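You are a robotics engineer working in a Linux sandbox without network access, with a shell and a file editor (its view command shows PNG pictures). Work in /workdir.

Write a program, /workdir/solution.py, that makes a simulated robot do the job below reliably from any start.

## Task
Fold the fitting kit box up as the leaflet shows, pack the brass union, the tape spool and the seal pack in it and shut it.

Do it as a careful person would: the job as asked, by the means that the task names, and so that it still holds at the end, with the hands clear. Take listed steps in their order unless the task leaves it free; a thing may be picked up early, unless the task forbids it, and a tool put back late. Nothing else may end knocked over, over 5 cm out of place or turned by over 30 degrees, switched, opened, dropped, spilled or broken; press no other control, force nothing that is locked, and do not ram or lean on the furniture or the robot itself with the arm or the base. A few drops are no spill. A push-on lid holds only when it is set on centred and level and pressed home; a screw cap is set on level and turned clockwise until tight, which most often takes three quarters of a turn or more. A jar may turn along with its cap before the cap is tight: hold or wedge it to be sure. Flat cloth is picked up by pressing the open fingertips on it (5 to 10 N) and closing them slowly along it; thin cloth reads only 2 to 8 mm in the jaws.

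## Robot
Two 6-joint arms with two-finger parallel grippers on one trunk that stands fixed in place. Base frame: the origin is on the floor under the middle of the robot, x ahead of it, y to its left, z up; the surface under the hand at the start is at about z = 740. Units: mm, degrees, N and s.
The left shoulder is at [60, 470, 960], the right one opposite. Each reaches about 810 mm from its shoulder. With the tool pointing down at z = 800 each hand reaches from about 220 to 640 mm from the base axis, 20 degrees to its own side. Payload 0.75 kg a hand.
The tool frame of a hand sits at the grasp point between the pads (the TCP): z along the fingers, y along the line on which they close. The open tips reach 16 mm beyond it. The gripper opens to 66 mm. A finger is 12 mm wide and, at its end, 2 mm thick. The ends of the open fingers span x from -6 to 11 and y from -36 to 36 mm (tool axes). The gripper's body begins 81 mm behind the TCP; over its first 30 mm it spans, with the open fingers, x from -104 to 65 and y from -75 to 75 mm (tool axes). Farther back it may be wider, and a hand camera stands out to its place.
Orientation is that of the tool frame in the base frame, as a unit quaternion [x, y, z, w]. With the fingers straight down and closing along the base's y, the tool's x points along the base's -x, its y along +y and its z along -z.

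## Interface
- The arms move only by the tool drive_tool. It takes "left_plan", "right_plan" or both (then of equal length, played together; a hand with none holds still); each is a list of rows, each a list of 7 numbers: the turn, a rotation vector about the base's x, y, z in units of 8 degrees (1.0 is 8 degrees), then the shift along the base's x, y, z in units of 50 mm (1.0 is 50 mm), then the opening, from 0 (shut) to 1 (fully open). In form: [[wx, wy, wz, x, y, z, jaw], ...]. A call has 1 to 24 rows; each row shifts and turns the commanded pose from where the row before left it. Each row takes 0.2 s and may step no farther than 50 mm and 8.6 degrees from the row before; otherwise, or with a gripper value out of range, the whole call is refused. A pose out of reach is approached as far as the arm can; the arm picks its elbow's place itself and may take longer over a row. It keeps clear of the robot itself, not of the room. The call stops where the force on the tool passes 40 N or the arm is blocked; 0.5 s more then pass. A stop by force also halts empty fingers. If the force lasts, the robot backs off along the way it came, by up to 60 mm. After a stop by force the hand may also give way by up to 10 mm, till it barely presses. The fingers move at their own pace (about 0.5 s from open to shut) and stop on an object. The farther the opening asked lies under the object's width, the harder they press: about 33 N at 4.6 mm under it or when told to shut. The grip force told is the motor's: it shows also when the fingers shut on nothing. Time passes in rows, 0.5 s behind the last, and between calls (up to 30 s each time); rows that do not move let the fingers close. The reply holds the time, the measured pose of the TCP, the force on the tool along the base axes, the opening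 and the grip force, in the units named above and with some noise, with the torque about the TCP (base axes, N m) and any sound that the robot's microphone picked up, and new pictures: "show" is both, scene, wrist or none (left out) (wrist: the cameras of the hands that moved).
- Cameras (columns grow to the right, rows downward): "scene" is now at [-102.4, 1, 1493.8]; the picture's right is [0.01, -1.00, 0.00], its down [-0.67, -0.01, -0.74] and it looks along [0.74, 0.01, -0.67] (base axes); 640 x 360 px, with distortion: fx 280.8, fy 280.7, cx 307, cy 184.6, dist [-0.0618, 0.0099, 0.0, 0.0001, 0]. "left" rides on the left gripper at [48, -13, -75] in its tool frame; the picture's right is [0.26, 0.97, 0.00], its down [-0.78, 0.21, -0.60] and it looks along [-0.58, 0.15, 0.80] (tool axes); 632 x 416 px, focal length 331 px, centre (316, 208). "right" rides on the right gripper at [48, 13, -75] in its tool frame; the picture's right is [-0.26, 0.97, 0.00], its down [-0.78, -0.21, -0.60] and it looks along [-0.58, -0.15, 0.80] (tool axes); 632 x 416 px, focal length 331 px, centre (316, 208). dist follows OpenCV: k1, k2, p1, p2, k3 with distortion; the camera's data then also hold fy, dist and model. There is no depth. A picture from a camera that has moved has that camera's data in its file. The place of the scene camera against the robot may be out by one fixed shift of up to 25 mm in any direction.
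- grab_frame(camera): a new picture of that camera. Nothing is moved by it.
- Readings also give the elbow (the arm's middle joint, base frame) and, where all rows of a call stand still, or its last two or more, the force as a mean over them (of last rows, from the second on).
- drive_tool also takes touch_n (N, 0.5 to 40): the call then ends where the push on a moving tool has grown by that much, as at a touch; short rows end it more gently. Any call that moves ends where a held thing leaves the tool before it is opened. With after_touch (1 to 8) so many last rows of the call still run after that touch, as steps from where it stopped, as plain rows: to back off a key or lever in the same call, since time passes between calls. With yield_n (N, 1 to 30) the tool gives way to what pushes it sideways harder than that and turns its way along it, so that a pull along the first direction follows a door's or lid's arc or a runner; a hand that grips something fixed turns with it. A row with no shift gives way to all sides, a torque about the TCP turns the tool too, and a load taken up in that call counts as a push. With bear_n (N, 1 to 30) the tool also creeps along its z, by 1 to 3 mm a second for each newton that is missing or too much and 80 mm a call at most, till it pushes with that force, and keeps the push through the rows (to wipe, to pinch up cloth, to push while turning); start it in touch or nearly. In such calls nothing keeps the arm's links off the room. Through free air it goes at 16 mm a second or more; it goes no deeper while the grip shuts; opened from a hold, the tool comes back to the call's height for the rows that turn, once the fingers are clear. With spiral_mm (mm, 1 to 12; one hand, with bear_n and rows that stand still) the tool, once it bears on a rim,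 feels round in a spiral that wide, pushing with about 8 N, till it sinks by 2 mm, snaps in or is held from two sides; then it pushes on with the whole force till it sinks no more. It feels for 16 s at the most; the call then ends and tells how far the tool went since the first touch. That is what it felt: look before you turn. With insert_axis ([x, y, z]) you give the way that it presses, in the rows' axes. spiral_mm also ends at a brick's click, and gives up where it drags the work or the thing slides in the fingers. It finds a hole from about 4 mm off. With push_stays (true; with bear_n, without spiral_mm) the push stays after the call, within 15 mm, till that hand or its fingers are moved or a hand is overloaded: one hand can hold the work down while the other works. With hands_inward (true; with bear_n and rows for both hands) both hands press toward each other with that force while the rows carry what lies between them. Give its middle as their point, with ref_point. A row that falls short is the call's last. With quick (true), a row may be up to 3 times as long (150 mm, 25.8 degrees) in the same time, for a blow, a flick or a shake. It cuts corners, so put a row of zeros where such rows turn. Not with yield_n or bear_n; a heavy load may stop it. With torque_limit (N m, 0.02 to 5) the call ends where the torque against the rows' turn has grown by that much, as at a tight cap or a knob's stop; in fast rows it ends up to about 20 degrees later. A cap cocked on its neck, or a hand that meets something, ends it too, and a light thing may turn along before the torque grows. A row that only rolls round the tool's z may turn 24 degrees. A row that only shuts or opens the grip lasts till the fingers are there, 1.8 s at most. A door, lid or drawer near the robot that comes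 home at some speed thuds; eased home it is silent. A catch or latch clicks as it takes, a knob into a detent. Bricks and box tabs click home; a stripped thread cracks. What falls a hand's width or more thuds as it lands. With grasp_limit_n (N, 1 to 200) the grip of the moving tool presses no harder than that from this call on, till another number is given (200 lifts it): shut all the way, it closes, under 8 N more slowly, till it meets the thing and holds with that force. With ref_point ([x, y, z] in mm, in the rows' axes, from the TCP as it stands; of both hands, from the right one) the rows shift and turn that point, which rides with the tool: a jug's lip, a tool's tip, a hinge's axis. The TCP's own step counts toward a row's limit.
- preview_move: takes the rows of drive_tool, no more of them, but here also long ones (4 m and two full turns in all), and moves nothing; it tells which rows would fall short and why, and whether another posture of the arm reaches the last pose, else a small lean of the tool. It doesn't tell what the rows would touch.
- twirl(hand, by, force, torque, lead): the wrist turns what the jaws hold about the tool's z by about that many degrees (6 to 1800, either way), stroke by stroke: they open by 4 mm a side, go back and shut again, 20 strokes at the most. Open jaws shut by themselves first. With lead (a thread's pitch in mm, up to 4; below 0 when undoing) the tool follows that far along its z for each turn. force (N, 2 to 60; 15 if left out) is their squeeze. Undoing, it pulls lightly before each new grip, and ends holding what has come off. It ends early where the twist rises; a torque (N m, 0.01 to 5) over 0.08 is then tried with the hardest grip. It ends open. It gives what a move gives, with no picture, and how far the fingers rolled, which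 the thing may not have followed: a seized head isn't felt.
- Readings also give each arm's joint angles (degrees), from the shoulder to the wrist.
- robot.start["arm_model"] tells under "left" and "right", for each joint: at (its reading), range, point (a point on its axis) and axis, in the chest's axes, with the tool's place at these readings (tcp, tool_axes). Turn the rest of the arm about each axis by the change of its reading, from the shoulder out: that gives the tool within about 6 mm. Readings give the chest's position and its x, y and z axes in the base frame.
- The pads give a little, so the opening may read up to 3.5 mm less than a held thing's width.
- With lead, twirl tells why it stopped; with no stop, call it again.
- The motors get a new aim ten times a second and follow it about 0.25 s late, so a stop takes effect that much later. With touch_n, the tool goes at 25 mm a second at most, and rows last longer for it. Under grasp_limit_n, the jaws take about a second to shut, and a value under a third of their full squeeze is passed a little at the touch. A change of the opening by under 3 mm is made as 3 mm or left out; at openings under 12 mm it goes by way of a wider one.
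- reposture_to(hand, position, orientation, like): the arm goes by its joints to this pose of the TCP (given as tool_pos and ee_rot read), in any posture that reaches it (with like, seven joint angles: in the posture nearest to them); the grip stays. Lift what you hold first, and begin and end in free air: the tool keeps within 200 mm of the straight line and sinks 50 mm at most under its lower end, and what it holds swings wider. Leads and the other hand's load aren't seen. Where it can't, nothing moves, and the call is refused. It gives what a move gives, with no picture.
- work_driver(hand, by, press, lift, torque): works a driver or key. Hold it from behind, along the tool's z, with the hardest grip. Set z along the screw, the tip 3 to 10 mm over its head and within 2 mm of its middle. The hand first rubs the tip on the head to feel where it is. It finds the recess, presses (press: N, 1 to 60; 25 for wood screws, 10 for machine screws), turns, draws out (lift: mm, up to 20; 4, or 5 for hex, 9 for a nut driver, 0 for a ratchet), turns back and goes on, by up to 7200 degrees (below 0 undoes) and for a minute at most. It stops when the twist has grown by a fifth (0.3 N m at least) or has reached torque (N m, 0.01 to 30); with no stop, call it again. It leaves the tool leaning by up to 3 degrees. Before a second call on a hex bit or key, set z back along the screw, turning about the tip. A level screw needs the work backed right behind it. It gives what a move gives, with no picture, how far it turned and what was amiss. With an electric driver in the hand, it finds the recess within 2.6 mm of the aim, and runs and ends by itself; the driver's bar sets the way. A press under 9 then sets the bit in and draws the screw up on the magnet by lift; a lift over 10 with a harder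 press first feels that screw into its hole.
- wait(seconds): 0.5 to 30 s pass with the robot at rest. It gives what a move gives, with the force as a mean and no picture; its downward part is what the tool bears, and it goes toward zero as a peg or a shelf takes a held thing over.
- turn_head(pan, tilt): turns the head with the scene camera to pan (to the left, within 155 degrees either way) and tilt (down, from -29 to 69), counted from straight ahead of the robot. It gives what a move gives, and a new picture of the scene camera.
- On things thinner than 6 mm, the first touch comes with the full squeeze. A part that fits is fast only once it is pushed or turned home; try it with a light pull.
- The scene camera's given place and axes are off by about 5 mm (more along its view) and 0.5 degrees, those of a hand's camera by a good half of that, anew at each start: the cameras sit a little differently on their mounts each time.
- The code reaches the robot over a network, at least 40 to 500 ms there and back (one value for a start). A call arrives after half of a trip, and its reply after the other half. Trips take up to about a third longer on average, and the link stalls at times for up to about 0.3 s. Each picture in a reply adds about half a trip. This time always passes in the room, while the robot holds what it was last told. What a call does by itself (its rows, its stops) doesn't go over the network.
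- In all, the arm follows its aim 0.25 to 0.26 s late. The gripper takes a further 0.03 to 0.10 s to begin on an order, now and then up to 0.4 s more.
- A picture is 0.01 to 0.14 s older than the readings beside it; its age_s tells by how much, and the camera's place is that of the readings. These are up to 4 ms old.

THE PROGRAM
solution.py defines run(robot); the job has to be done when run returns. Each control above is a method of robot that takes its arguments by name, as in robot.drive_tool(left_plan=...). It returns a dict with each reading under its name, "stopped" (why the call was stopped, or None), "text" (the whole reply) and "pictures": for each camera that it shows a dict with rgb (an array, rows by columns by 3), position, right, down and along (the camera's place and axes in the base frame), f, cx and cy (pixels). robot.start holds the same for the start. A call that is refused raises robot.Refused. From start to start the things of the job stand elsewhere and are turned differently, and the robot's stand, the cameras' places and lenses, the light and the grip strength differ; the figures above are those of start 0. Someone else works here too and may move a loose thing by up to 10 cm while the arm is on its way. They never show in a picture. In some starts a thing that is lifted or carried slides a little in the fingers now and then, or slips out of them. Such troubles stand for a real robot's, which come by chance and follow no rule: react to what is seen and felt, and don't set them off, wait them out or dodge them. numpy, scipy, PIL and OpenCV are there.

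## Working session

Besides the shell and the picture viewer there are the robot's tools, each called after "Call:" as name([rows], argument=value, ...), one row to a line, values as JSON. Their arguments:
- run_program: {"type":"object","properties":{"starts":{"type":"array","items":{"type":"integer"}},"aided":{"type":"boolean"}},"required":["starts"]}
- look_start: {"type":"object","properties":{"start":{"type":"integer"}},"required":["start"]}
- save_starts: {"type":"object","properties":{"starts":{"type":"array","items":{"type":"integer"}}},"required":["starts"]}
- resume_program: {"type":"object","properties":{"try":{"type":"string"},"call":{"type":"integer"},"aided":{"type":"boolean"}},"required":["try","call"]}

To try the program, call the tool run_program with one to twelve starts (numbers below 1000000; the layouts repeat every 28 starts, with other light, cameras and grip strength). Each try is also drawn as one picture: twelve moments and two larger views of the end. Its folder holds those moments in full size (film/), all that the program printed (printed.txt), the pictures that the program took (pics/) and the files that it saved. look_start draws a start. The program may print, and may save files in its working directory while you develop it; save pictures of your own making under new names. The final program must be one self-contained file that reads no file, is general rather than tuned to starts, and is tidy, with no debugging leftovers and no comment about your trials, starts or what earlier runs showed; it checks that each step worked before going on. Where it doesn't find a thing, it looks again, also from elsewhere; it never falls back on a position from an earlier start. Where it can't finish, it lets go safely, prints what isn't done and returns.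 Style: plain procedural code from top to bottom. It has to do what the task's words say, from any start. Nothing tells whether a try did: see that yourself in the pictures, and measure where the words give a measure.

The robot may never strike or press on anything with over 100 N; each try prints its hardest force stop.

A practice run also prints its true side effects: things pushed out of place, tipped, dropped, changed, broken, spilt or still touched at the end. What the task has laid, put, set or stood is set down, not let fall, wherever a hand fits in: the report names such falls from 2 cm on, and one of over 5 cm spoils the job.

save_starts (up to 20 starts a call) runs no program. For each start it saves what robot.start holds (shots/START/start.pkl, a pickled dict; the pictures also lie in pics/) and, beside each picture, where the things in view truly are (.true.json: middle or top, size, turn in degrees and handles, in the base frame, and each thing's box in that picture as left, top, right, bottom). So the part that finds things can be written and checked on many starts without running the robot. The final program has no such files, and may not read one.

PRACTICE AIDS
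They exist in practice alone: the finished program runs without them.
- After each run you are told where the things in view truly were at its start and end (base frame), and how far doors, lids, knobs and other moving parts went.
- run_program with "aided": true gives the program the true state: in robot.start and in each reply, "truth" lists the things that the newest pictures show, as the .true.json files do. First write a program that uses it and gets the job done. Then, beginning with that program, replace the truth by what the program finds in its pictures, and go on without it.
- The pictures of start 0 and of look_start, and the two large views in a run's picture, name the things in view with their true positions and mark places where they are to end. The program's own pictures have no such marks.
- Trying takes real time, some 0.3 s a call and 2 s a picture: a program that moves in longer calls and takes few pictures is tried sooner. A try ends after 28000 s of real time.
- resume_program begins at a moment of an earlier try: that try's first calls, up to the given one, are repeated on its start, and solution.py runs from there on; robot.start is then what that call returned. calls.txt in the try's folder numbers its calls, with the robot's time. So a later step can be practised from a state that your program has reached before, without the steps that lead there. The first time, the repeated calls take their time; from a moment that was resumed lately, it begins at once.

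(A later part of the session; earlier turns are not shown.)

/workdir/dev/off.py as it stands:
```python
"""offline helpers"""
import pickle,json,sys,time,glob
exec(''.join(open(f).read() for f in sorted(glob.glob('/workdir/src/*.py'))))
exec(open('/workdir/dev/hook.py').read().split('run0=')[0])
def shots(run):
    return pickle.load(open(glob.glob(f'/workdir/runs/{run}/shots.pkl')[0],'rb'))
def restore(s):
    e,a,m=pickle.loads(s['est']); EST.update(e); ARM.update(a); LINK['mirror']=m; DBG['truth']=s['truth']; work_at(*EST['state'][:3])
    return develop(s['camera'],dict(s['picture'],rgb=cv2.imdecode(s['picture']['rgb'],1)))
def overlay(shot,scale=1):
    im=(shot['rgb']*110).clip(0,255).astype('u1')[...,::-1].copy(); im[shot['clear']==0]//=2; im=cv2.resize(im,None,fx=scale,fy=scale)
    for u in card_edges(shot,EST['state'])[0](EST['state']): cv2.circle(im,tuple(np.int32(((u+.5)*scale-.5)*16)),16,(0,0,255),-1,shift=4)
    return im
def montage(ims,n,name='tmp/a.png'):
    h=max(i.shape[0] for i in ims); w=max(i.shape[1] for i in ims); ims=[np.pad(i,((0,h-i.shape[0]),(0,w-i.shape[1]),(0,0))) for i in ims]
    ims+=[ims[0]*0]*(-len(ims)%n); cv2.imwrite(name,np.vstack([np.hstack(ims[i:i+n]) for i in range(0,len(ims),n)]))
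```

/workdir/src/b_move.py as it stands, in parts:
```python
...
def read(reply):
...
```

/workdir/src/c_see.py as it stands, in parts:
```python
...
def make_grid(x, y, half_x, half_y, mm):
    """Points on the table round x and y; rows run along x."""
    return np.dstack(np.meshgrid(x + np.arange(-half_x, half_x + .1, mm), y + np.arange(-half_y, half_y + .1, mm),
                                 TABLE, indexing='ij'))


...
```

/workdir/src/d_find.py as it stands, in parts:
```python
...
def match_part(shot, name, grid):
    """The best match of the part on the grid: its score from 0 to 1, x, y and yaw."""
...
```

Call:
run_program(starts=[14,9,21], aided=true)

```text
start 14: the program ran to its end; ended at 143 s after 73 calls; force stops 0; side effects: none; picture: runs/056_start14/film.png
truly, at the start (base frame, mm): fitting kit box middle [450.0, -3.0, 741.0], turned 157.0 degrees; brass union middle [643.0, 214.0, 752.0], turned -119.0 degrees; fitting kit box inside top [450.0, -4.0, 743.0], turned 157.0 degrees; tape spool middle [505.0, 273.0, 749.0], turned -129.0 degrees; seal pack middle [468.0, -439.0, 751.0], turned -145.0 degrees; fitting kit box right lid wing middle [278.0, -160.0, 741.0], turned to 0.0 degrees (shut 90.0, open 0.0); fitting kit box right back ear middle [310.0, -58.0, 741.0], turned to 0.0 degrees (shut 90.0, open 0.0); fitting kit box back wall middle [408.0, -101.0, 741.0], turned to -0.0 degrees (shut 90.0, open 0.0); fitting kit box lid middle [368.0, -195.0, 741.0], turned to -0.0 degrees (shut 90.0, open 0.0); fitting kit box right front ear middle [395.0, 138.0, 741.0], turned to -0.0 degrees (shut 90.0, open 0.0); fitting kit box right side middle [352.0, 40.0, 741.0], turned to -0.0 degrees (shut 90.0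, open 0.0); fitting kit box lid flap middle [329.0, -284.0, 741.0], turned to 0.0 degrees (shut 90.0, open 0.0); fitting kit box left lid wing middle [455.0, -236.0, 741.0], turned to 0.0 degrees (shut 90.0, open 0.0); fitting kit box left back ear middle [507.0, -143.0, 741.0], turned to 0.0 degrees (shut 90.0, open 0.0); fitting kit box front wall middle [493.0, 96.0, 741.0], turned to -0.0 degrees (shut 90.0, open 0.0); fitting kit box wall top middle [504.0, 123.0, 741.0], turned to -0.0 degrees (shut 90.0, open 0.0)
truly, at the end (base frame, mm): fitting kit box middle [450.0, -4.0, 742.0], turned 157.0 degrees; brass union middle [733.0, 152.0, 752.0], turned -106.0 degrees; fitting kit box inside top [449.0, -6.0, 743.0], turned 157.0 degrees; tape spool middle [459.0, 186.0, 752.0], turned -117.0 degrees; seal pack middle [467.0, -439.0, 751.0], turned -145.0 degrees; fitting kit box left front ear middle [591.0, 53.0, 742.0], turned to -0.0 degrees (shut 90.0, open 0.0); fitting kit box inner wall middle [515.0, 147.0, 741.0], turned to 0.1 degrees (shut 90.0, open 0.0); fitting kit box wall top middle [504.0, 121.0, 742.0], turned to -0.1 degrees (shut 90.0, open 0.0); fitting kit box front wall middle [492.0, 94.0, 742.0], turned to -0.0 degrees (shut 90.0, open 0.0); fitting kit box left side middle [549.0, -46.0, 742.0], turned to -0.0 degrees (shut 90.0, open 0.0); box leaflet middle [783.0, -85.0, 873.0], turned -84.0 degrees; fitting kit box right front ear middle [394.0, 137.0, 742.0], turned to 0.0 degrees (shut 90.0, open 0.0); fitting kit box lid flap middle [330.0, -286.0, 741.0], turned to -0.0 degrees (shut 90.0, open 0.0); fitting kit box right side middle [351.0, 38.0, 742.0], turned to 0.0 degrees (shut 90.0, open 0.0); fitting kit box left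 back ear middle [506.0, -144.0, 742.0], turned to 0.0 degrees (shut 90.0, open 0.0); fitting kit box back wall middle [408.0, -103.0, 741.0], turned to 0.0 degrees (shut 90.0, open 0.0)
truly, parts that move: fitting kit box right lid wing turns from 90 (shut) to 0 (open) degrees: 0 at the start, 0 to 0 on the way, 0 at the end; fitting kit box right back ear turns from 90 (shut) to 0 (open) degrees: 0 at the start, 0 to 0 on the way, 0 at the end; fitting kit box back wall turns from 90 (shut) to 0 (open) degrees: -0 at the start, -0 to -0 on the way, 0 at the end; fitting kit box lid turns from 90 (shut) to 0 (open) degrees: -0 at the start, -0 to -0 on the way, -0 at the end; fitting kit box right front ear turns from 90 (shut) to 0 (open) degrees: -0 at the start, -0 to -0 on the way, 0 at the end; fitting kit box right side turns from 90 (shut) to 0 (open) degrees: -0 at the start, -0 to -0 on the way, 0 at the end; fitting kit box lid flap turns from 90 (shut) to 0 (open) degrees: 0 at the start, 0 to 0 on the way, -0 at the end; fitting kit box left lid wing turns from 90 (shut) to 0 (open) degrees: 0 at the start, 0 to 0 on the way, -0 at the end
un0)(robot)
    ~~~~~~~~~~~~~~~~~~~~~~~~~~~~~~~^^^^^^^
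  File "solution.py", line 1462, in main
    height=pick(name,found)
  File "solution.py", line 780, in pick
    line(hand, place + lag, mm=10)
    ~~~~^^^^^^^^^^^^^^^^^^^^^^^^^^
  File "solution.py", line 229, in line
    raise RuntimeError(f'the {real_name(hand)} hand cannot reach its work')
RuntimeError: the left hand cannot reach its work

start 9: the program ran to its end; ended at 52 s after 25 calls; force stops 0; side effects: kit seal is still touched; picture: runs/056_start9/film.png
truly, at the start (base frame, mm): fitting kit box middle [426.0, 31.0, 741.0], turned -162.0 degrees; brass union middle [550.0, 282.0, 752.0], turned -83.0 degrees; fitting kit box inside top [426.0, 30.0, 743.0], turned -162.0 degrees; tape spool middle [458.0, 366.0, 749.0], turned 126.0 degrees; seal pack middle [653.0, -314.0, 751.0], turned 31.0 degrees; fitting kit box right side middle [324.0, -1.0, 741.0], turned to -0.0 degrees (shut 90.0, open 0.0); fitting kit box right back ear middle [356.0, -103.0, 741.0], turned to 0.0 degrees (shut 90.0, open 0.0); fitting kit box inner wall middle [376.0, 188.0, 741.0], turned to -0.0 degrees (shut 90.0, open 0.0); fitting kit box wall top middle [384.0, 161.0, 741.0], turned to -0.0 degrees (shut 90.0, open 0.0); fitting kit box front wall middle [393.0, 133.0, 741.0], turned to -0.0 degrees (shut 90.0, open 0.0); fitting kit box right front ear middle [291.0, 101.0, 741.0], turned to -0.0 degrees (shut 90.0, open 0.0); fitting kit box right lid wing middle [398.0, -201.0, 741.0], turned to 0.0 degrees (shut 90.0, open 0.0); fitting kit box back wall middle [458.0, -71.0, 741.0], turned to -0.0 degrees (shut 90.0, open 0.0); fitting kit box left front ear middle [495.0, 166.0, 741.0], turned to -0.0 degrees (shut 90.0, open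 0.0); fitting kit box lid middle [489.0, -168.0, 741.0], turned to 0.0 degrees (shut 90.0, open 0.0); fitting kit box left side middle [528.0, 64.0, 741.0], turned to -0.0 degrees (shut 90.0, open 0.0)
truly, at the end (base frame, mm): fitting kit box middle [426.0, 31.0, 741.0], turned -162.0 degrees; brass union middle [550.0, 282.0, 752.0], turned -83.0 degrees; fitting kit box inside top [426.0, 30.0, 743.0], turned -162.0 degrees; tape spool middle [453.0, 366.0, 749.0], turned 124.0 degrees; seal pack middle [650.0, -314.0, 763.0], turned 32.0 degrees; fitting kit box lid flap middle [519.0, -261.0, 741.0], turned to 0.0 degrees (shut 90.0, open 0.0); fitting kit box left lid wing middle [582.0, -142.0, 741.0], turned to 0.0 degrees (shut 90.0, open 0.0); fitting kit box lid middle [489.0, -168.0, 741.0], turned to 0.0 degrees (shut 90.0, open 0.0); fitting kit box right lid wing middle [398.0, -201.0, 741.0], turned to 0.0 degrees (shut 90.0, open 0.0); fitting kit box left back ear middle [560.0, -38.0, 741.0], turned to 0.0 degrees (shut 90.0, open 0.0); box leaflet middle [749.0, -26.0, 873.0], turned -76.0 degrees; fitting kit box back wall middle [458.0, -71.0, 741.0], turned to -0.0 degrees (shut 90.0, open 0.0); fitting kit box right back ear middle [356.0, -103.0, 741.0], turned to 0.0 degrees (shut 90.0, open 0.0); fitting kit box left side middle [528.0, 64.0, 741.0], turned to -0.0 degrees (shut 90.0, open 0.0); fitting kit box inner wall middle [376.0, 188.0, 741.0], turned to -0.0 degrees (shut 90.0, open 0.0); fitting kit box wall top middle [384.0, 161.0, 741.0], turned to -0.0 degrees (shut 90.0, open 0.0)
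truly, parts that move: fitting kit box right side turns from 90 (shut) to 0 (open) degrees: -0 at the start, -0 to -0 on the way, -0 at the end; fitting kit box right back ear turns from 90 (shut) to 0 (open) degrees: 0 at the start, 0 to 0 on the way, 0 at the end; fitting kit box inner wall turns from 90 (shut) to 0 (open) degrees: -0 at the start, -0 to -0 on the way, -0 at the end; fitting kit box wall top turns from 90 (shut) to 0 (open) degrees: -0 at the start, -0 to -0 on the way, -0 at the end; fitting kit box front wall turns from 90 (shut) to 0 (open) degrees: -0 at the start, -0 to -0 on the way, -0 at the end; fitting kit box right front ear turns from 90 (shut) to 0 (open) degrees: -0 at the start, -0 to -0 on the way, -0 at the end; fitting kit box right lid wing turns from 90 (shut) to 0 (open) degrees: 0 at the start, 0 to 0 on the way, 0 at the end; fitting kit box back wall turns from 90 (shut) to 0 (open) degrees: -0 at the start, -0 to -0 on the way, -0 at the end
([400,60*SIDE[hand],over]),tool(0,0,0)); go(2)
    ~~~~^^^^^^^^^^^
  File "solution.py", line 300, in rise
    line(hand, np.r_[place[:2], max(place[2], height)], mm=25)
    ~~~~^^^^^^^^^^^^^^^^^^^^^^^^^^^^^^^^^^^^^^^^^^^^^^^^^^^^^^
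  File "solution.py", line 229, in line
    raise RuntimeError(f'the {real_name(hand)} hand cannot reach its work')
RuntimeError: the right hand cannot reach its work

start 21: the program ran to its end; ended at 113 s after 47 calls; force stops 0; side effects: none; picture: runs/056_start21/film.png
truly, at the start (base frame, mm): fitting kit box middle [444.0, 56.0, 741.0], turned 157.0 degrees; brass union middle [635.0, 219.0, 752.0], turned -76.0 degrees; fitting kit box inside top [443.0, 54.0, 743.0], turned 157.0 degrees; tape spool middle [350.0, 292.0, 749.0], turned 131.0 degrees; seal pack middle [510.0, -378.0, 751.0], turned 88.0 degrees; fitting kit box right lid wing middle [271.0, -101.0, 741.0], turned to 0.0 degrees (shut 90.0, open 0.0); fitting kit box right back ear middle [303.0, 0.0, 741.0], turned to 0.0 degrees (shut 90.0, open 0.0); fitting kit box lid middle [361.0, -136.0, 741.0], turned to 0.0 degrees (shut 90.0, open 0.0); fitting kit box back wall middle [401.0, -43.0, 741.0], turned to -0.0 degrees (shut 90.0, open 0.0); fitting kit box lid flap middle [322.0, -226.0, 741.0], turned to 0.0 degrees (shut 90.0, open 0.0); fitting kit box right side middle [345.0, 98.0, 741.0], turned to -0.0 degrees (shut 90.0, open 0.0); fitting kit box left lid wing middle [448.0, -178.0, 741.0], turned to 0.0 degrees (shut 90.0, open 0.0); fitting kit box left back ear middle [500.0, -85.0, 741.0], turned to 0.0 degrees (shut 90.0, open 0.0); fitting kit box right front ear middle [388.0, 197.0, 741.0], turned to -0.0 degrees (shut 90.0, open 0.0); fitting kit box left side middle [542.0, 13.0, 741.0], turned to -0.0 degrees (shut 90.0, open 0.0); fitting kit box front wall middle [486.0, 154.0, 741.0], turned to -0.0 degrees (shut 90.0, open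 0.0)
truly, at the end (base frame, mm): fitting kit box middle [444.0, 56.0, 741.0], turned 157.0 degrees; brass union middle [631.0, 226.0, 752.0], turned -71.0 degrees; fitting kit box inside top [443.0, 54.0, 743.0], turned 157.0 degrees; tape spool middle [350.0, 293.0, 749.0], turned 132.0 degrees; seal pack middle [508.0, -379.0, 751.0], turned 88.0 degrees; fitting kit box lid flap middle [322.0, -226.0, 741.0], turned to 0.0 degrees (shut 90.0, open 0.0); fitting kit box right front ear middle [388.0, 197.0, 741.0], turned to -0.0 degrees (shut 90.0, open 0.0); fitting kit box left lid wing middle [448.0, -178.0, 741.0], turned to 0.0 degrees (shut 90.0, open 0.0)
truly, parts that move: fitting kit box right lid wing turns from 90 (shut) to 0 (open) degrees: 0 at the start, 0 to 0 on the way, 0 at the end; fitting kit box right back ear turns from 90 (shut) to 0 (open) degrees: 0 at the start, 0 to 0 on the way, 0 at the end; fitting kit box lid turns from 90 (shut) to 0 (open) degrees: 0 at the start, 0 to 0 on the way, 0 at the end; fitting kit box back wall turns from 90 (shut) to 0 (open) degrees: -0 at the start, -0 to -0 on the way, -0 at the end; fitting kit box lid flap turns from 90 (shut) to 0 (open) degrees: 0 at the start, 0 to 0 on the way, 0 at the end; fitting kit box right side turns from 90 (shut) to 0 (open) degrees: -0 at the start, -0 to -0 on the way, -0 at the end; fitting kit box left lid wing turns from 90 (shut) to 0 (open) degrees: 0 at the start, 0 to 0 on the way, 0 at the end; fitting kit box left back ear turns from 90 (shut) to 0 (open) degrees: 0 at the start, 0 to 0 on the way, 0 at the end
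```

Call:
run_program(starts=[25,1,7], aided=true)

```text
start 25: the program ran to its end; ended at 114 s after 53 calls; force stops 0; side effects: none; picture: runs/057_start25/film.png
truly, at the start (base frame, mm): fitting kit box middle [485.0, 13.0, 741.0], turned 168.0 degrees; brass union middle [369.0, 277.0, 752.0], turned -63.0 degrees; fitting kit box inside top [485.0, 11.0, 743.0], turned 168.0 degrees; tape spool middle [674.0, 222.0, 749.0], turned -153.0 degrees; seal pack middle [389.0, -405.0, 751.0], turned 72.0 degrees; fitting kit box right lid wing middle [348.0, -176.0, 741.0], turned to 0.0 degrees (shut 90.0, open 0.0); fitting kit box right back ear middle [359.0, -70.0, 741.0], turned to 0.0 degrees (shut 90.0, open 0.0); fitting kit box lid middle [443.0, -192.0, 741.0], turned to 0.0 degrees (shut 90.0, open 0.0); fitting kit box back wall middle [464.0, -92.0, 741.0], turned to -0.0 degrees (shut 90.0, open 0.0); fitting kit box right side middle [380.0, 34.0, 741.0], turned to -0.0 degrees (shut 90.0, open 0.0); fitting kit box lid flap middle [424.0, -288.0, 741.0], turned to 0.0 degrees (shut 90.0, open 0.0); fitting kit box left lid wing middle [537.0, -215.0, 741.0], turned to 0.0 degrees (shut 90.0, open 0.0); fitting kit box right front ear middle [402.0, 140.0, 741.0], turned to -0.0 degrees (shut 90.0, open 0.0); fitting kit box left back ear middle [569.0, -113.0, 741.0], turned to 0.0 degrees (shut 90.0, open 0.0); fitting kit box left side middle [590.0, -9.0, 741.0], turned to -0.0 degrees (shut 90.0, open 0.0); fitting kit box front wall middle [507.0, 118.0, 741.0], turned to -0.0 degrees (shut 90.0, open 0.0)
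truly, at the end (base frame, mm): fitting kit box middle [485.0, 13.0, 741.0], turned 168.0 degrees; brass union middle [366.0, 278.0, 752.0], turned -61.0 degrees; fitting kit box inside top [485.0, 11.0, 743.0], turned 168.0 degrees; tape spool middle [743.0, 219.0, 749.0], turned -156.0 degrees; seal pack middle [392.0, -405.0, 751.0], turned 74.0 degrees; fitting kit box lid flap middle [424.0, -288.0, 741.0], turned to 0.0 degrees (shut 90.0, open 0.0); fitting kit box right lid wing middle [348.0, -176.0, 741.0], turned to 0.0 degrees (shut 90.0, open 0.0); fitting kit box lid middle [443.0, -192.0, 741.0], turned to 0.0 degrees (shut 90.0, open 0.0)
truly, parts that move: fitting kit box right lid wing turns from 90 (shut) to 0 (open) degrees: 0 at the start, 0 to 0 on the way, 0 at the end; fitting kit box right back ear turns from 90 (shut) to 0 (open) degrees: 0 at the start, 0 to 0 on the way, 0 at the end; fitting kit box lid turns from 90 (shut) to 0 (open) degrees: 0 at the start, 0 to 0 on the way, 0 at the end; fitting kit box back wall turns from 90 (shut) to 0 (open) degrees: -0 at the start, -0 to -0 on the way, -0 at the end; fitting kit box right side turns from 90 (shut) to 0 (open) degrees: -0 at the start, -0 to -0 on the way, -0 at the end; fitting kit box lid flap turns from 90 (shut) to 0 (open) degrees: 0 at the start, 0 to 0 on the way, 0 at the end; fitting kit box left lid wing turns from 90 (shut) to 0 (open) degrees: 0 at the start, 0 to 0 on the way, 0 at the end; fitting kit box right front ear turns from 90 (shut) to 0 (open) degrees: -0 at the start, -0 to -0 on the way, -0 at the end

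start 1: the program ran to its end; ended at 104 s after 47 calls; force stops 0; side effects: none; picture: runs/057_start1/film.png
truly, at the start (base frame, mm): fitting kit box middle [390.0, 172.0, 741.0], turned -168.0 degrees; brass union middle [458.0, 434.0, 752.0], turned 34.0 degrees; fitting kit box inside top [391.0, 171.0, 743.0], turned -168.0 degrees; tape spool middle [288.0, 491.0, 749.0], turned 81.0 degrees; seal pack middle [378.0, -278.0, 751.0], turned 87.0 degrees; fitting kit box right back ear middle [309.0, 45.0, 741.0], turned to 0.0 degrees (shut 90.0, open 0.0); fitting kit box right lid wing middle [342.0, -56.0, 741.0], turned to 0.0 degrees (shut 90.0, open 0.0); fitting kit box right side middle [286.0, 149.0, 741.0], turned to -0.0 degrees (shut 90.0, open 0.0); fitting kit box back wall middle [414.0, 68.0, 741.0], turned to -0.0 degrees (shut 90.0, open 0.0); fitting kit box lid middle [436.0, -32.0, 741.0], turned to 0.0 degrees (shut 90.0, open 0.0); fitting kit box right front ear middle [263.0, 254.0, 741.0], turned to -0.0 degrees (shut 90.0, open 0.0); fitting kit box lid flap middle [457.0, -127.0, 741.0], turned to 0.0 degrees (shut 90.0, open 0.0); fitting kit box inner wall middle [355.0, 333.0, 741.0], turned to -0.0 degrees (shut 90.0, open 0.0); fitting kit box left back ear middle [518.0, 91.0, 741.0], turned to 0.0 degrees (shut 90.0, open 0.0); fitting kit box wall top middle [361.0, 305.0, 741.0], turned to -0.0 degrees (shut 90.0, open 0.0); fitting kit box left lid wing middle [531.0, -14.0, 741.0], turned to 0.0 degrees (shut 90.0, open 0.0)
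truly, at the end (base frame, mm): fitting kit box middle [390.0, 172.0, 741.0], turned -168.0 degrees; brass union middle [455.0, 434.0, 752.0], turned 34.0 degrees; fitting kit box inside top [391.0, 171.0, 743.0], turned -168.0 degrees; tape spool middle [289.0, 491.0, 749.0], turned 83.0 degrees; seal pack middle [376.0, -279.0, 751.0], turned 87.0 degrees; fitting kit box inner wall middle [355.0, 333.0, 741.0], turned to -0.0 degrees (shut 90.0, open 0.0); fitting kit box wall top middle [361.0, 305.0, 741.0], turned to -0.0 degrees (shut 90.0, open 0.0); fitting kit box front wall middle [367.0, 277.0, 741.0], turned to -0.0 degrees (shut 90.0, open 0.0); fitting kit box right front ear middle [263.0, 254.0, 741.0], turned to -0.0 degrees (shut 90.0, open 0.0); fitting kit box left front ear middle [472.0, 300.0, 741.0], turned to -0.0 degrees (shut 90.0, open 0.0); fitting kit box right side middle [286.0, 149.0, 741.0], turned to -0.0 degrees (shut 90.0, open 0.0)
truly, parts that move: fitting kit box right back ear turns from 90 (shut) to 0 (open) degrees: 0 at the start, 0 to 0 on the way, 0 at the end; fitting kit box right lid wing turns from 90 (shut) to 0 (open) degrees: 0 at the start, 0 to 0 on the way, 0 at the end; fitting kit box right side turns from 90 (shut) to 0 (open) degrees: -0 at the start, -0 to -0 on the way, -0 at the end; fitting kit box back wall turns from 90 (shut) to 0 (open) degrees: -0 at the start, -0 to -0 on the way, -0 at the end; fitting kit box lid turns from 90 (shut) to 0 (open) degrees: 0 at the start, 0 to 0 on the way, 0 at the end; fitting kit box right front ear turns from 90 (shut) to 0 (open) degrees: -0 at the start, -0 to -0 on the way, -0 at the end; fitting kit box lid flap turns from 90 (shut) to 0 (open) degrees: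 0 at the start, 0 to 0 on the way, 0 at the end; fitting kit box inner wall turns from 90 (shut) to 0 (open) degrees: -0 at the start, -0 to -0 on the way, -0 at the end

start 7: the program ran to its end; ended at 97 s after 48 calls; force stops 0; side effects: none; picture: runs/057_start7/film.png
truly, at the start (base frame, mm): fitting kit box middle [367.0, 135.0, 741.0], turned -174.0 degrees; brass union middle [359.0, 409.0, 752.0], turned -1.0 degrees; fitting kit box inside top [367.0, 133.0, 743.0], turned -174.0 degrees; tape spool middle [556.0, 307.0, 749.0], turned -176.0 degrees; seal pack middle [288.0, -223.0, 751.0], turned -32.0 degrees; fitting kit box right back ear middle [273.0, 17.0, 741.0], turned to 0.0 degrees (shut 90.0, open 0.0); fitting kit box right lid wing middle [295.0, -87.0, 741.0], turned to 0.0 degrees (shut 90.0, open 0.0); fitting kit box back wall middle [379.0, 28.0, 741.0], turned to -0.0 degrees (shut 90.0, open 0.0); fitting kit box lid middle [390.0, -73.0, 741.0], turned to 0.0 degrees (shut 90.0, open 0.0); fitting kit box right side middle [260.0, 123.0, 741.0], turned to -0.0 degrees (shut 90.0, open 0.0); fitting kit box inner wall middle [348.0, 299.0, 741.0], turned to -0.0 degrees (shut 90.0, open 0.0); fitting kit box wall top middle [352.0, 270.0, 741.0], turned to -0.0 degrees (shut 90.0, open 0.0); fitting kit box front wall middle [355.0, 242.0, 741.0], turned to -0.0 degrees (shut 90.0, open 0.0); fitting kit box right front ear middle [248.0, 230.0, 741.0], turned to -0.0 degrees (shut 90.0, open 0.0); fitting kit box lid flap middle [401.0, -170.0, 741.0], turned to 0.0 degrees (shut 90.0, open 0.0); fitting kit box left front ear middle [461.0, 254.0, 741.0], turned to -0.0 degrees (shut 90.0, open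 0.0)
truly, at the end (base frame, mm): fitting kit box middle [367.0, 135.0, 741.0], turned -174.0 degrees; brass union middle [357.0, 413.0, 752.0], turned 1.0 degrees; fitting kit box inside top [367.0, 133.0, 743.0], turned -174.0 degrees; tape spool middle [557.0, 310.0, 749.0], turned -177.0 degrees; seal pack middle [289.0, -222.0, 751.0], turned -32.0 degrees; fitting kit box inner wall middle [348.0, 299.0, 741.0], turned to -0.0 degrees (shut 90.0, open 0.0); fitting kit box wall top middle [352.0, 270.0, 741.0], turned to -0.0 degrees (shut 90.0, open 0.0); fitting kit box front wall middle [355.0, 242.0, 741.0], turned to -0.0 degrees (shut 90.0, open 0.0); fitting kit box right front ear middle [248.0, 230.0, 741.0], turned to -0.0 degrees (shut 90.0, open 0.0); fitting kit box left front ear middle [461.0, 254.0, 741.0], turned to -0.0 degrees (shut 90.0, open 0.0); fitting kit box lid flap middle [401.0, -170.0, 741.0], turned to 0.0 degrees (shut 90.0, open 0.0)
truly, parts that move: fitting kit box right back ear turns from 90 (shut) to 0 (open) degrees: 0 at the start, 0 to 0 on the way, 0 at the end; fitting kit box right lid wing turns from 90 (shut) to 0 (open) degrees: 0 at the start, 0 to 0 on the way, 0 at the end; fitting kit box back wall turns from 90 (shut) to 0 (open) degrees: -0 at the start, -0 to -0 on the way, -0 at the end; fitting kit box lid turns from 90 (shut) to 0 (open) degrees: 0 at the start, 0 to 0 on the way, 0 at the end; fitting kit box right side turns from 90 (shut) to 0 (open) degrees: -0 at the start, -0 to -0 on the way, -0 at the end; fitting kit box inner wall turns from 90 (shut) to 0 (open) degrees: -0 at the start, -0 to -0 on the way, -0 at the end; fitting kit box wall top turns from 90 (shut) to 0 (open) degrees: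 -0 at the start, -0 to -0 on the way, -0 at the end; fitting kit box front wall turns from 90 (shut) to 0 (open) degrees: -0 at the start, -0 to -0 on the way, -0 at the end
```

```bash
cd /workdir; for d in runs/056* runs/057*; do echo "$d $(stat -c %y $d/solution.py | cut -c12-19) $(stat -c %y $d/film.png $d/log.txt | cut -c12-19 | tr '\n' ' ')"; done; for d in runs/056_start14 runs/057_start25; do grep "==\|\[[0-9 -]*\]$\|STOP\|SOUND" $d/log.txt | grep -v "park:\|fit " | cut -c1-150; done; grep -h "STOP\|SOUND" runs/056*/log.txt runs/057*/log.txt | cut -c1-120
```

```text
runs/056_start14 12:45:38 00:00:00 12:49:51 
runs/056_start21 12:45:40 00:00:00 12:48:57 
runs/056_start9 12:45:37 00:00:00 12:47:12 
runs/057_start1 12:50:55 00:00:00 12:53:57 
runs/057_start25 12:50:55 00:00:00 12:54:12 
runs/057_start7 12:50:55 00:00:00 12:53:46 
== get_ready(<<run_path>.Spy object at 0x7f20197492b0>,) call 0
== tape spool [490. 279. 0.]
#11 18s pick:786 l[498 279 17] e[-4 1 -5] g49 tape [502 274 750 1]
STOP stopped in row 11 (left hand): the held thing left the tool; the commanded pose is now the
#13 23s main:1467 l[398 61 74] e[-2 1 -1] g0 tape [461 183 752 0]
== tape spool [448. 189. 0.]
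#23 43s pick:786 l[460 189 19] e[-2 -1 -4] g50 tape [459 186 766 1]
#24 46s main:1467 l[399 60 73] e[-1 0 -2] g50 tape [397 55 820 2]
#25 48s main:1468 l[462 190 42] e[0 0 -2] g50 tape [462 187 789 0]
#26 51s put_down:794 l[461 191 5] e[-1 1 0] g50 tape [460 187 752 0]
== seal pack [ 451. -432. 216.]
#39 74s pick:786 r[470 -436 19] e[-4 0 -2] g41 seal [466 -439 766 1]
#41 81s main:1467 r[399 -59 200] e[-1 1 -0] g41 seal [396 -67 948 3]
#42 86s main:1468 r[473 -436 44] e[0 0 -0] g41 seal [469 -439 791 0]
#43 88s put_down:794 r[471 -436 4] e[-2 -1 -0] g41 seal [467 -439 751 0]
== brass union [622. 219. 0.]
#51 101s pick:769 l[623 224 59] e[-2 0 -4] g66 brass[700 175 753 0]
#53 103s pick:769 l[673 189 48] e[0 2 -3] g66 brass[724 157 752 0]
#57 110s pick:783 l[712 169 7] e[2 0 1] g0 brass[728 154 752 0]
== brass union [706. 159. 0.]
#66 129s pick:783 l[715 168 5] e[0 -1 -1] g0 brass[733 152 752 0]
== brass union [712. 156. 0.]
== get_ready(<<run_path>.Spy object at 0x7fe030b4d2b0>,) call 0
== tape spool [664. 213. 0.]
#6 13s pick:769 l[646 217 61] e[3 -4 1] g66 tape [732 214 749 0]
#8 16s pick:769 l[696 238 51] e[2 -1 0] g66 tape [741 213 749 0]
#13 23s pick:786 l[737 228 13] e[0 -1 -7] g50 tape [740 215 758 0]
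#14 28s main:1467 l[400 58 75] e[0 -2 0] g50 tape [405 50 807 41]
#15 32s main:1468 l[737 234 46] e[0 5 1] g50 tape [740 222 789 4]
#16 34s put_down:794 l[740 232 7] e[2 3 1] g50 tape [743 219 750 3]
#17 36s put_down:797 l[740 233 5] e[3 4 -0] g60 tape [743 219 749 0]
== seal pack [ 379. -411. 72.]
#29 61s pick:786 r[393 -400 18] e[-1 0 -5] g41 seal [391 -405 766 0]
#31 67s main:1467 r[399 -60 196] e[-1 0 -4] g41 seal [399 -70 944 6]
#32 72s main:1468 r[393 -400 40] e[0 0 -3] g41 seal [392 -405 785 3]
#33 75s put_down:794 r[393 -400 5] e[0 0 2] g41 seal [392 -405 751 0]
== brass union [361. 267. 0.]
#46 96s pick:786 l[368 282 19] e[-3 1 -3] g37 brass[367 277 768 0]
#47 100s main:1467 l[400 60 73] e[0 0 -2] g37 brass[397 53 821 3]
#48 103s main:1468 l[368 282 41] e[-2 1 -3] g37 brass[367 277 789 1]
#49 106s put_down:794 l[368 283 2] e[-3 2 -1] g37 brass[366 278 753 0]
STOP stopped in row 11 (left hand): the held thing left the tool; the commanded pose is now the
```

```bash
cd /workdir && sed -n 1,16p runs/056_start14/log.txt | cut -c1-150; cat > tmp/v.py <<'E'
exec(open('/workdir/dev/off.py').read())
S=shots('056_start14'); print([(s['call'],s['camera']) for s in S])
ims=[cv2.imdecode(s['picture']['rgb'],1)[...,::-1] for s in S if s['camera']=='left']
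montage([cv2.resize(i,None,fx=.66,fy=.66) for i in ims[:6]],3)
for s in S:
    if s['camera']=='left':
        sh=restore(s)
        for n in ('tape spool','brass union'):
            if n in s['truth']:
                t=s['truth'][n]['centre']; print(s['call'],n,t,np.round(match_part(sh,n,make_grid(*t[:2],60,60,1)),2))
E
python3 tmp/v.py
```

```text
== get_ready(<<run_path>.Spy object at 0x7f20197492b0>,) call 0
#1 4s park:324 l[300 498 260] e[0 -2 0] g66 r[300 -500 260] e[0 0 0] g66 brass[643 214 752 0] tape [505 273 749 0] seal [468 -439 751 0]
#3 fit scene 0.80 at 434 4 157 err [-16. 7.1 -0.2]
#4 fit scene 0.81 at 434 4 157 err [-15.8 6.9 -0.1]
-> None
== tape spool [490. 279. 0.]
#6 12s pick:769 l[489 279 63] e[-1 0 -2] g66
#8 13s pick:778 l[500 274 34] e[-1 -2 -1] g66
#9 15s pick:781 l[500 277 3] e[-2 -1 -3] g66
#10 17s pick:783 l[500 278 3] e[-2 0 -3] g50
#11 18s pick:786 l[498 279 17] e[-4 1 -5] g49 tape [502 274 750 1]
STOP stopped in row 11 (left hand): the held thing left the tool; the commanded pose is now the
#13 23s main:1467 l[398 61 74] e[-2 1 -1] g0 tape [461 183 752 0]
#14 26s main:1468 l[502 278 41] e[0 0 -2] g0
#15 28s let_go:805 l[501 278 40] e[-1 1 -3] g66
#16 32s park:324 l[300 500 259] e[0 0 -1] g66
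[(3, 'scene'), (4, 'scene'), (5, 'scene'), (7, 'left'), (17, 'scene'), (19, 'left'), (31, 'scene'), (33, 'right'), (35, 'right'), (48, 'scene'), (50, 'left'), (52, 'left'), (54, 'left'), (61, 'scene'), (63, 'left'), (70, 'scene'), (72, 'left')]
7 tape spool [505.0, 273.0, 749.0] [  0.8 501.  276.    0. ]
7 brass union [643.0, 214.0, 752.0] [  0.8 634.  222.    0. ]
19 tape spool [461.0, 183.0, 752.0] [  0.7 460.  188.    0. ]
19 brass union [643.0, 214.0, 752.0] [  0. 583. 154.   0.]
50 tape spool [459.0, 186.0, 752.0] [  0. 399. 126.   0.]
50 brass union [643.0, 214.0, 752.0] [  0.8 640.  218.    0. ]
52 tape spool [459.0, 186.0, 752.0] [  0. 399. 126.   0.]
52 brass union [724.0, 157.0, 753.0] [  0.8 708.  171.    0. ]
54 tape spool [459.0, 186.0, 752.0] [  0. 399. 126.   0.]
54 brass union [724.0, 157.0, 752.0] [  0.7 710.  171.    0. ]
63 tape spool [459.0, 186.0, 752.0] [  0. 399. 126.   0.]
63 brass union [728.0, 154.0, 752.0] [  0.7 713.  167.    0. ]
72 tape spool [459.0, 186.0, 752.0] [  0. 399. 126.   0.]
72 brass union [733.0, 152.0, 752.0] [  0.7 717.  165.    0. ]
```

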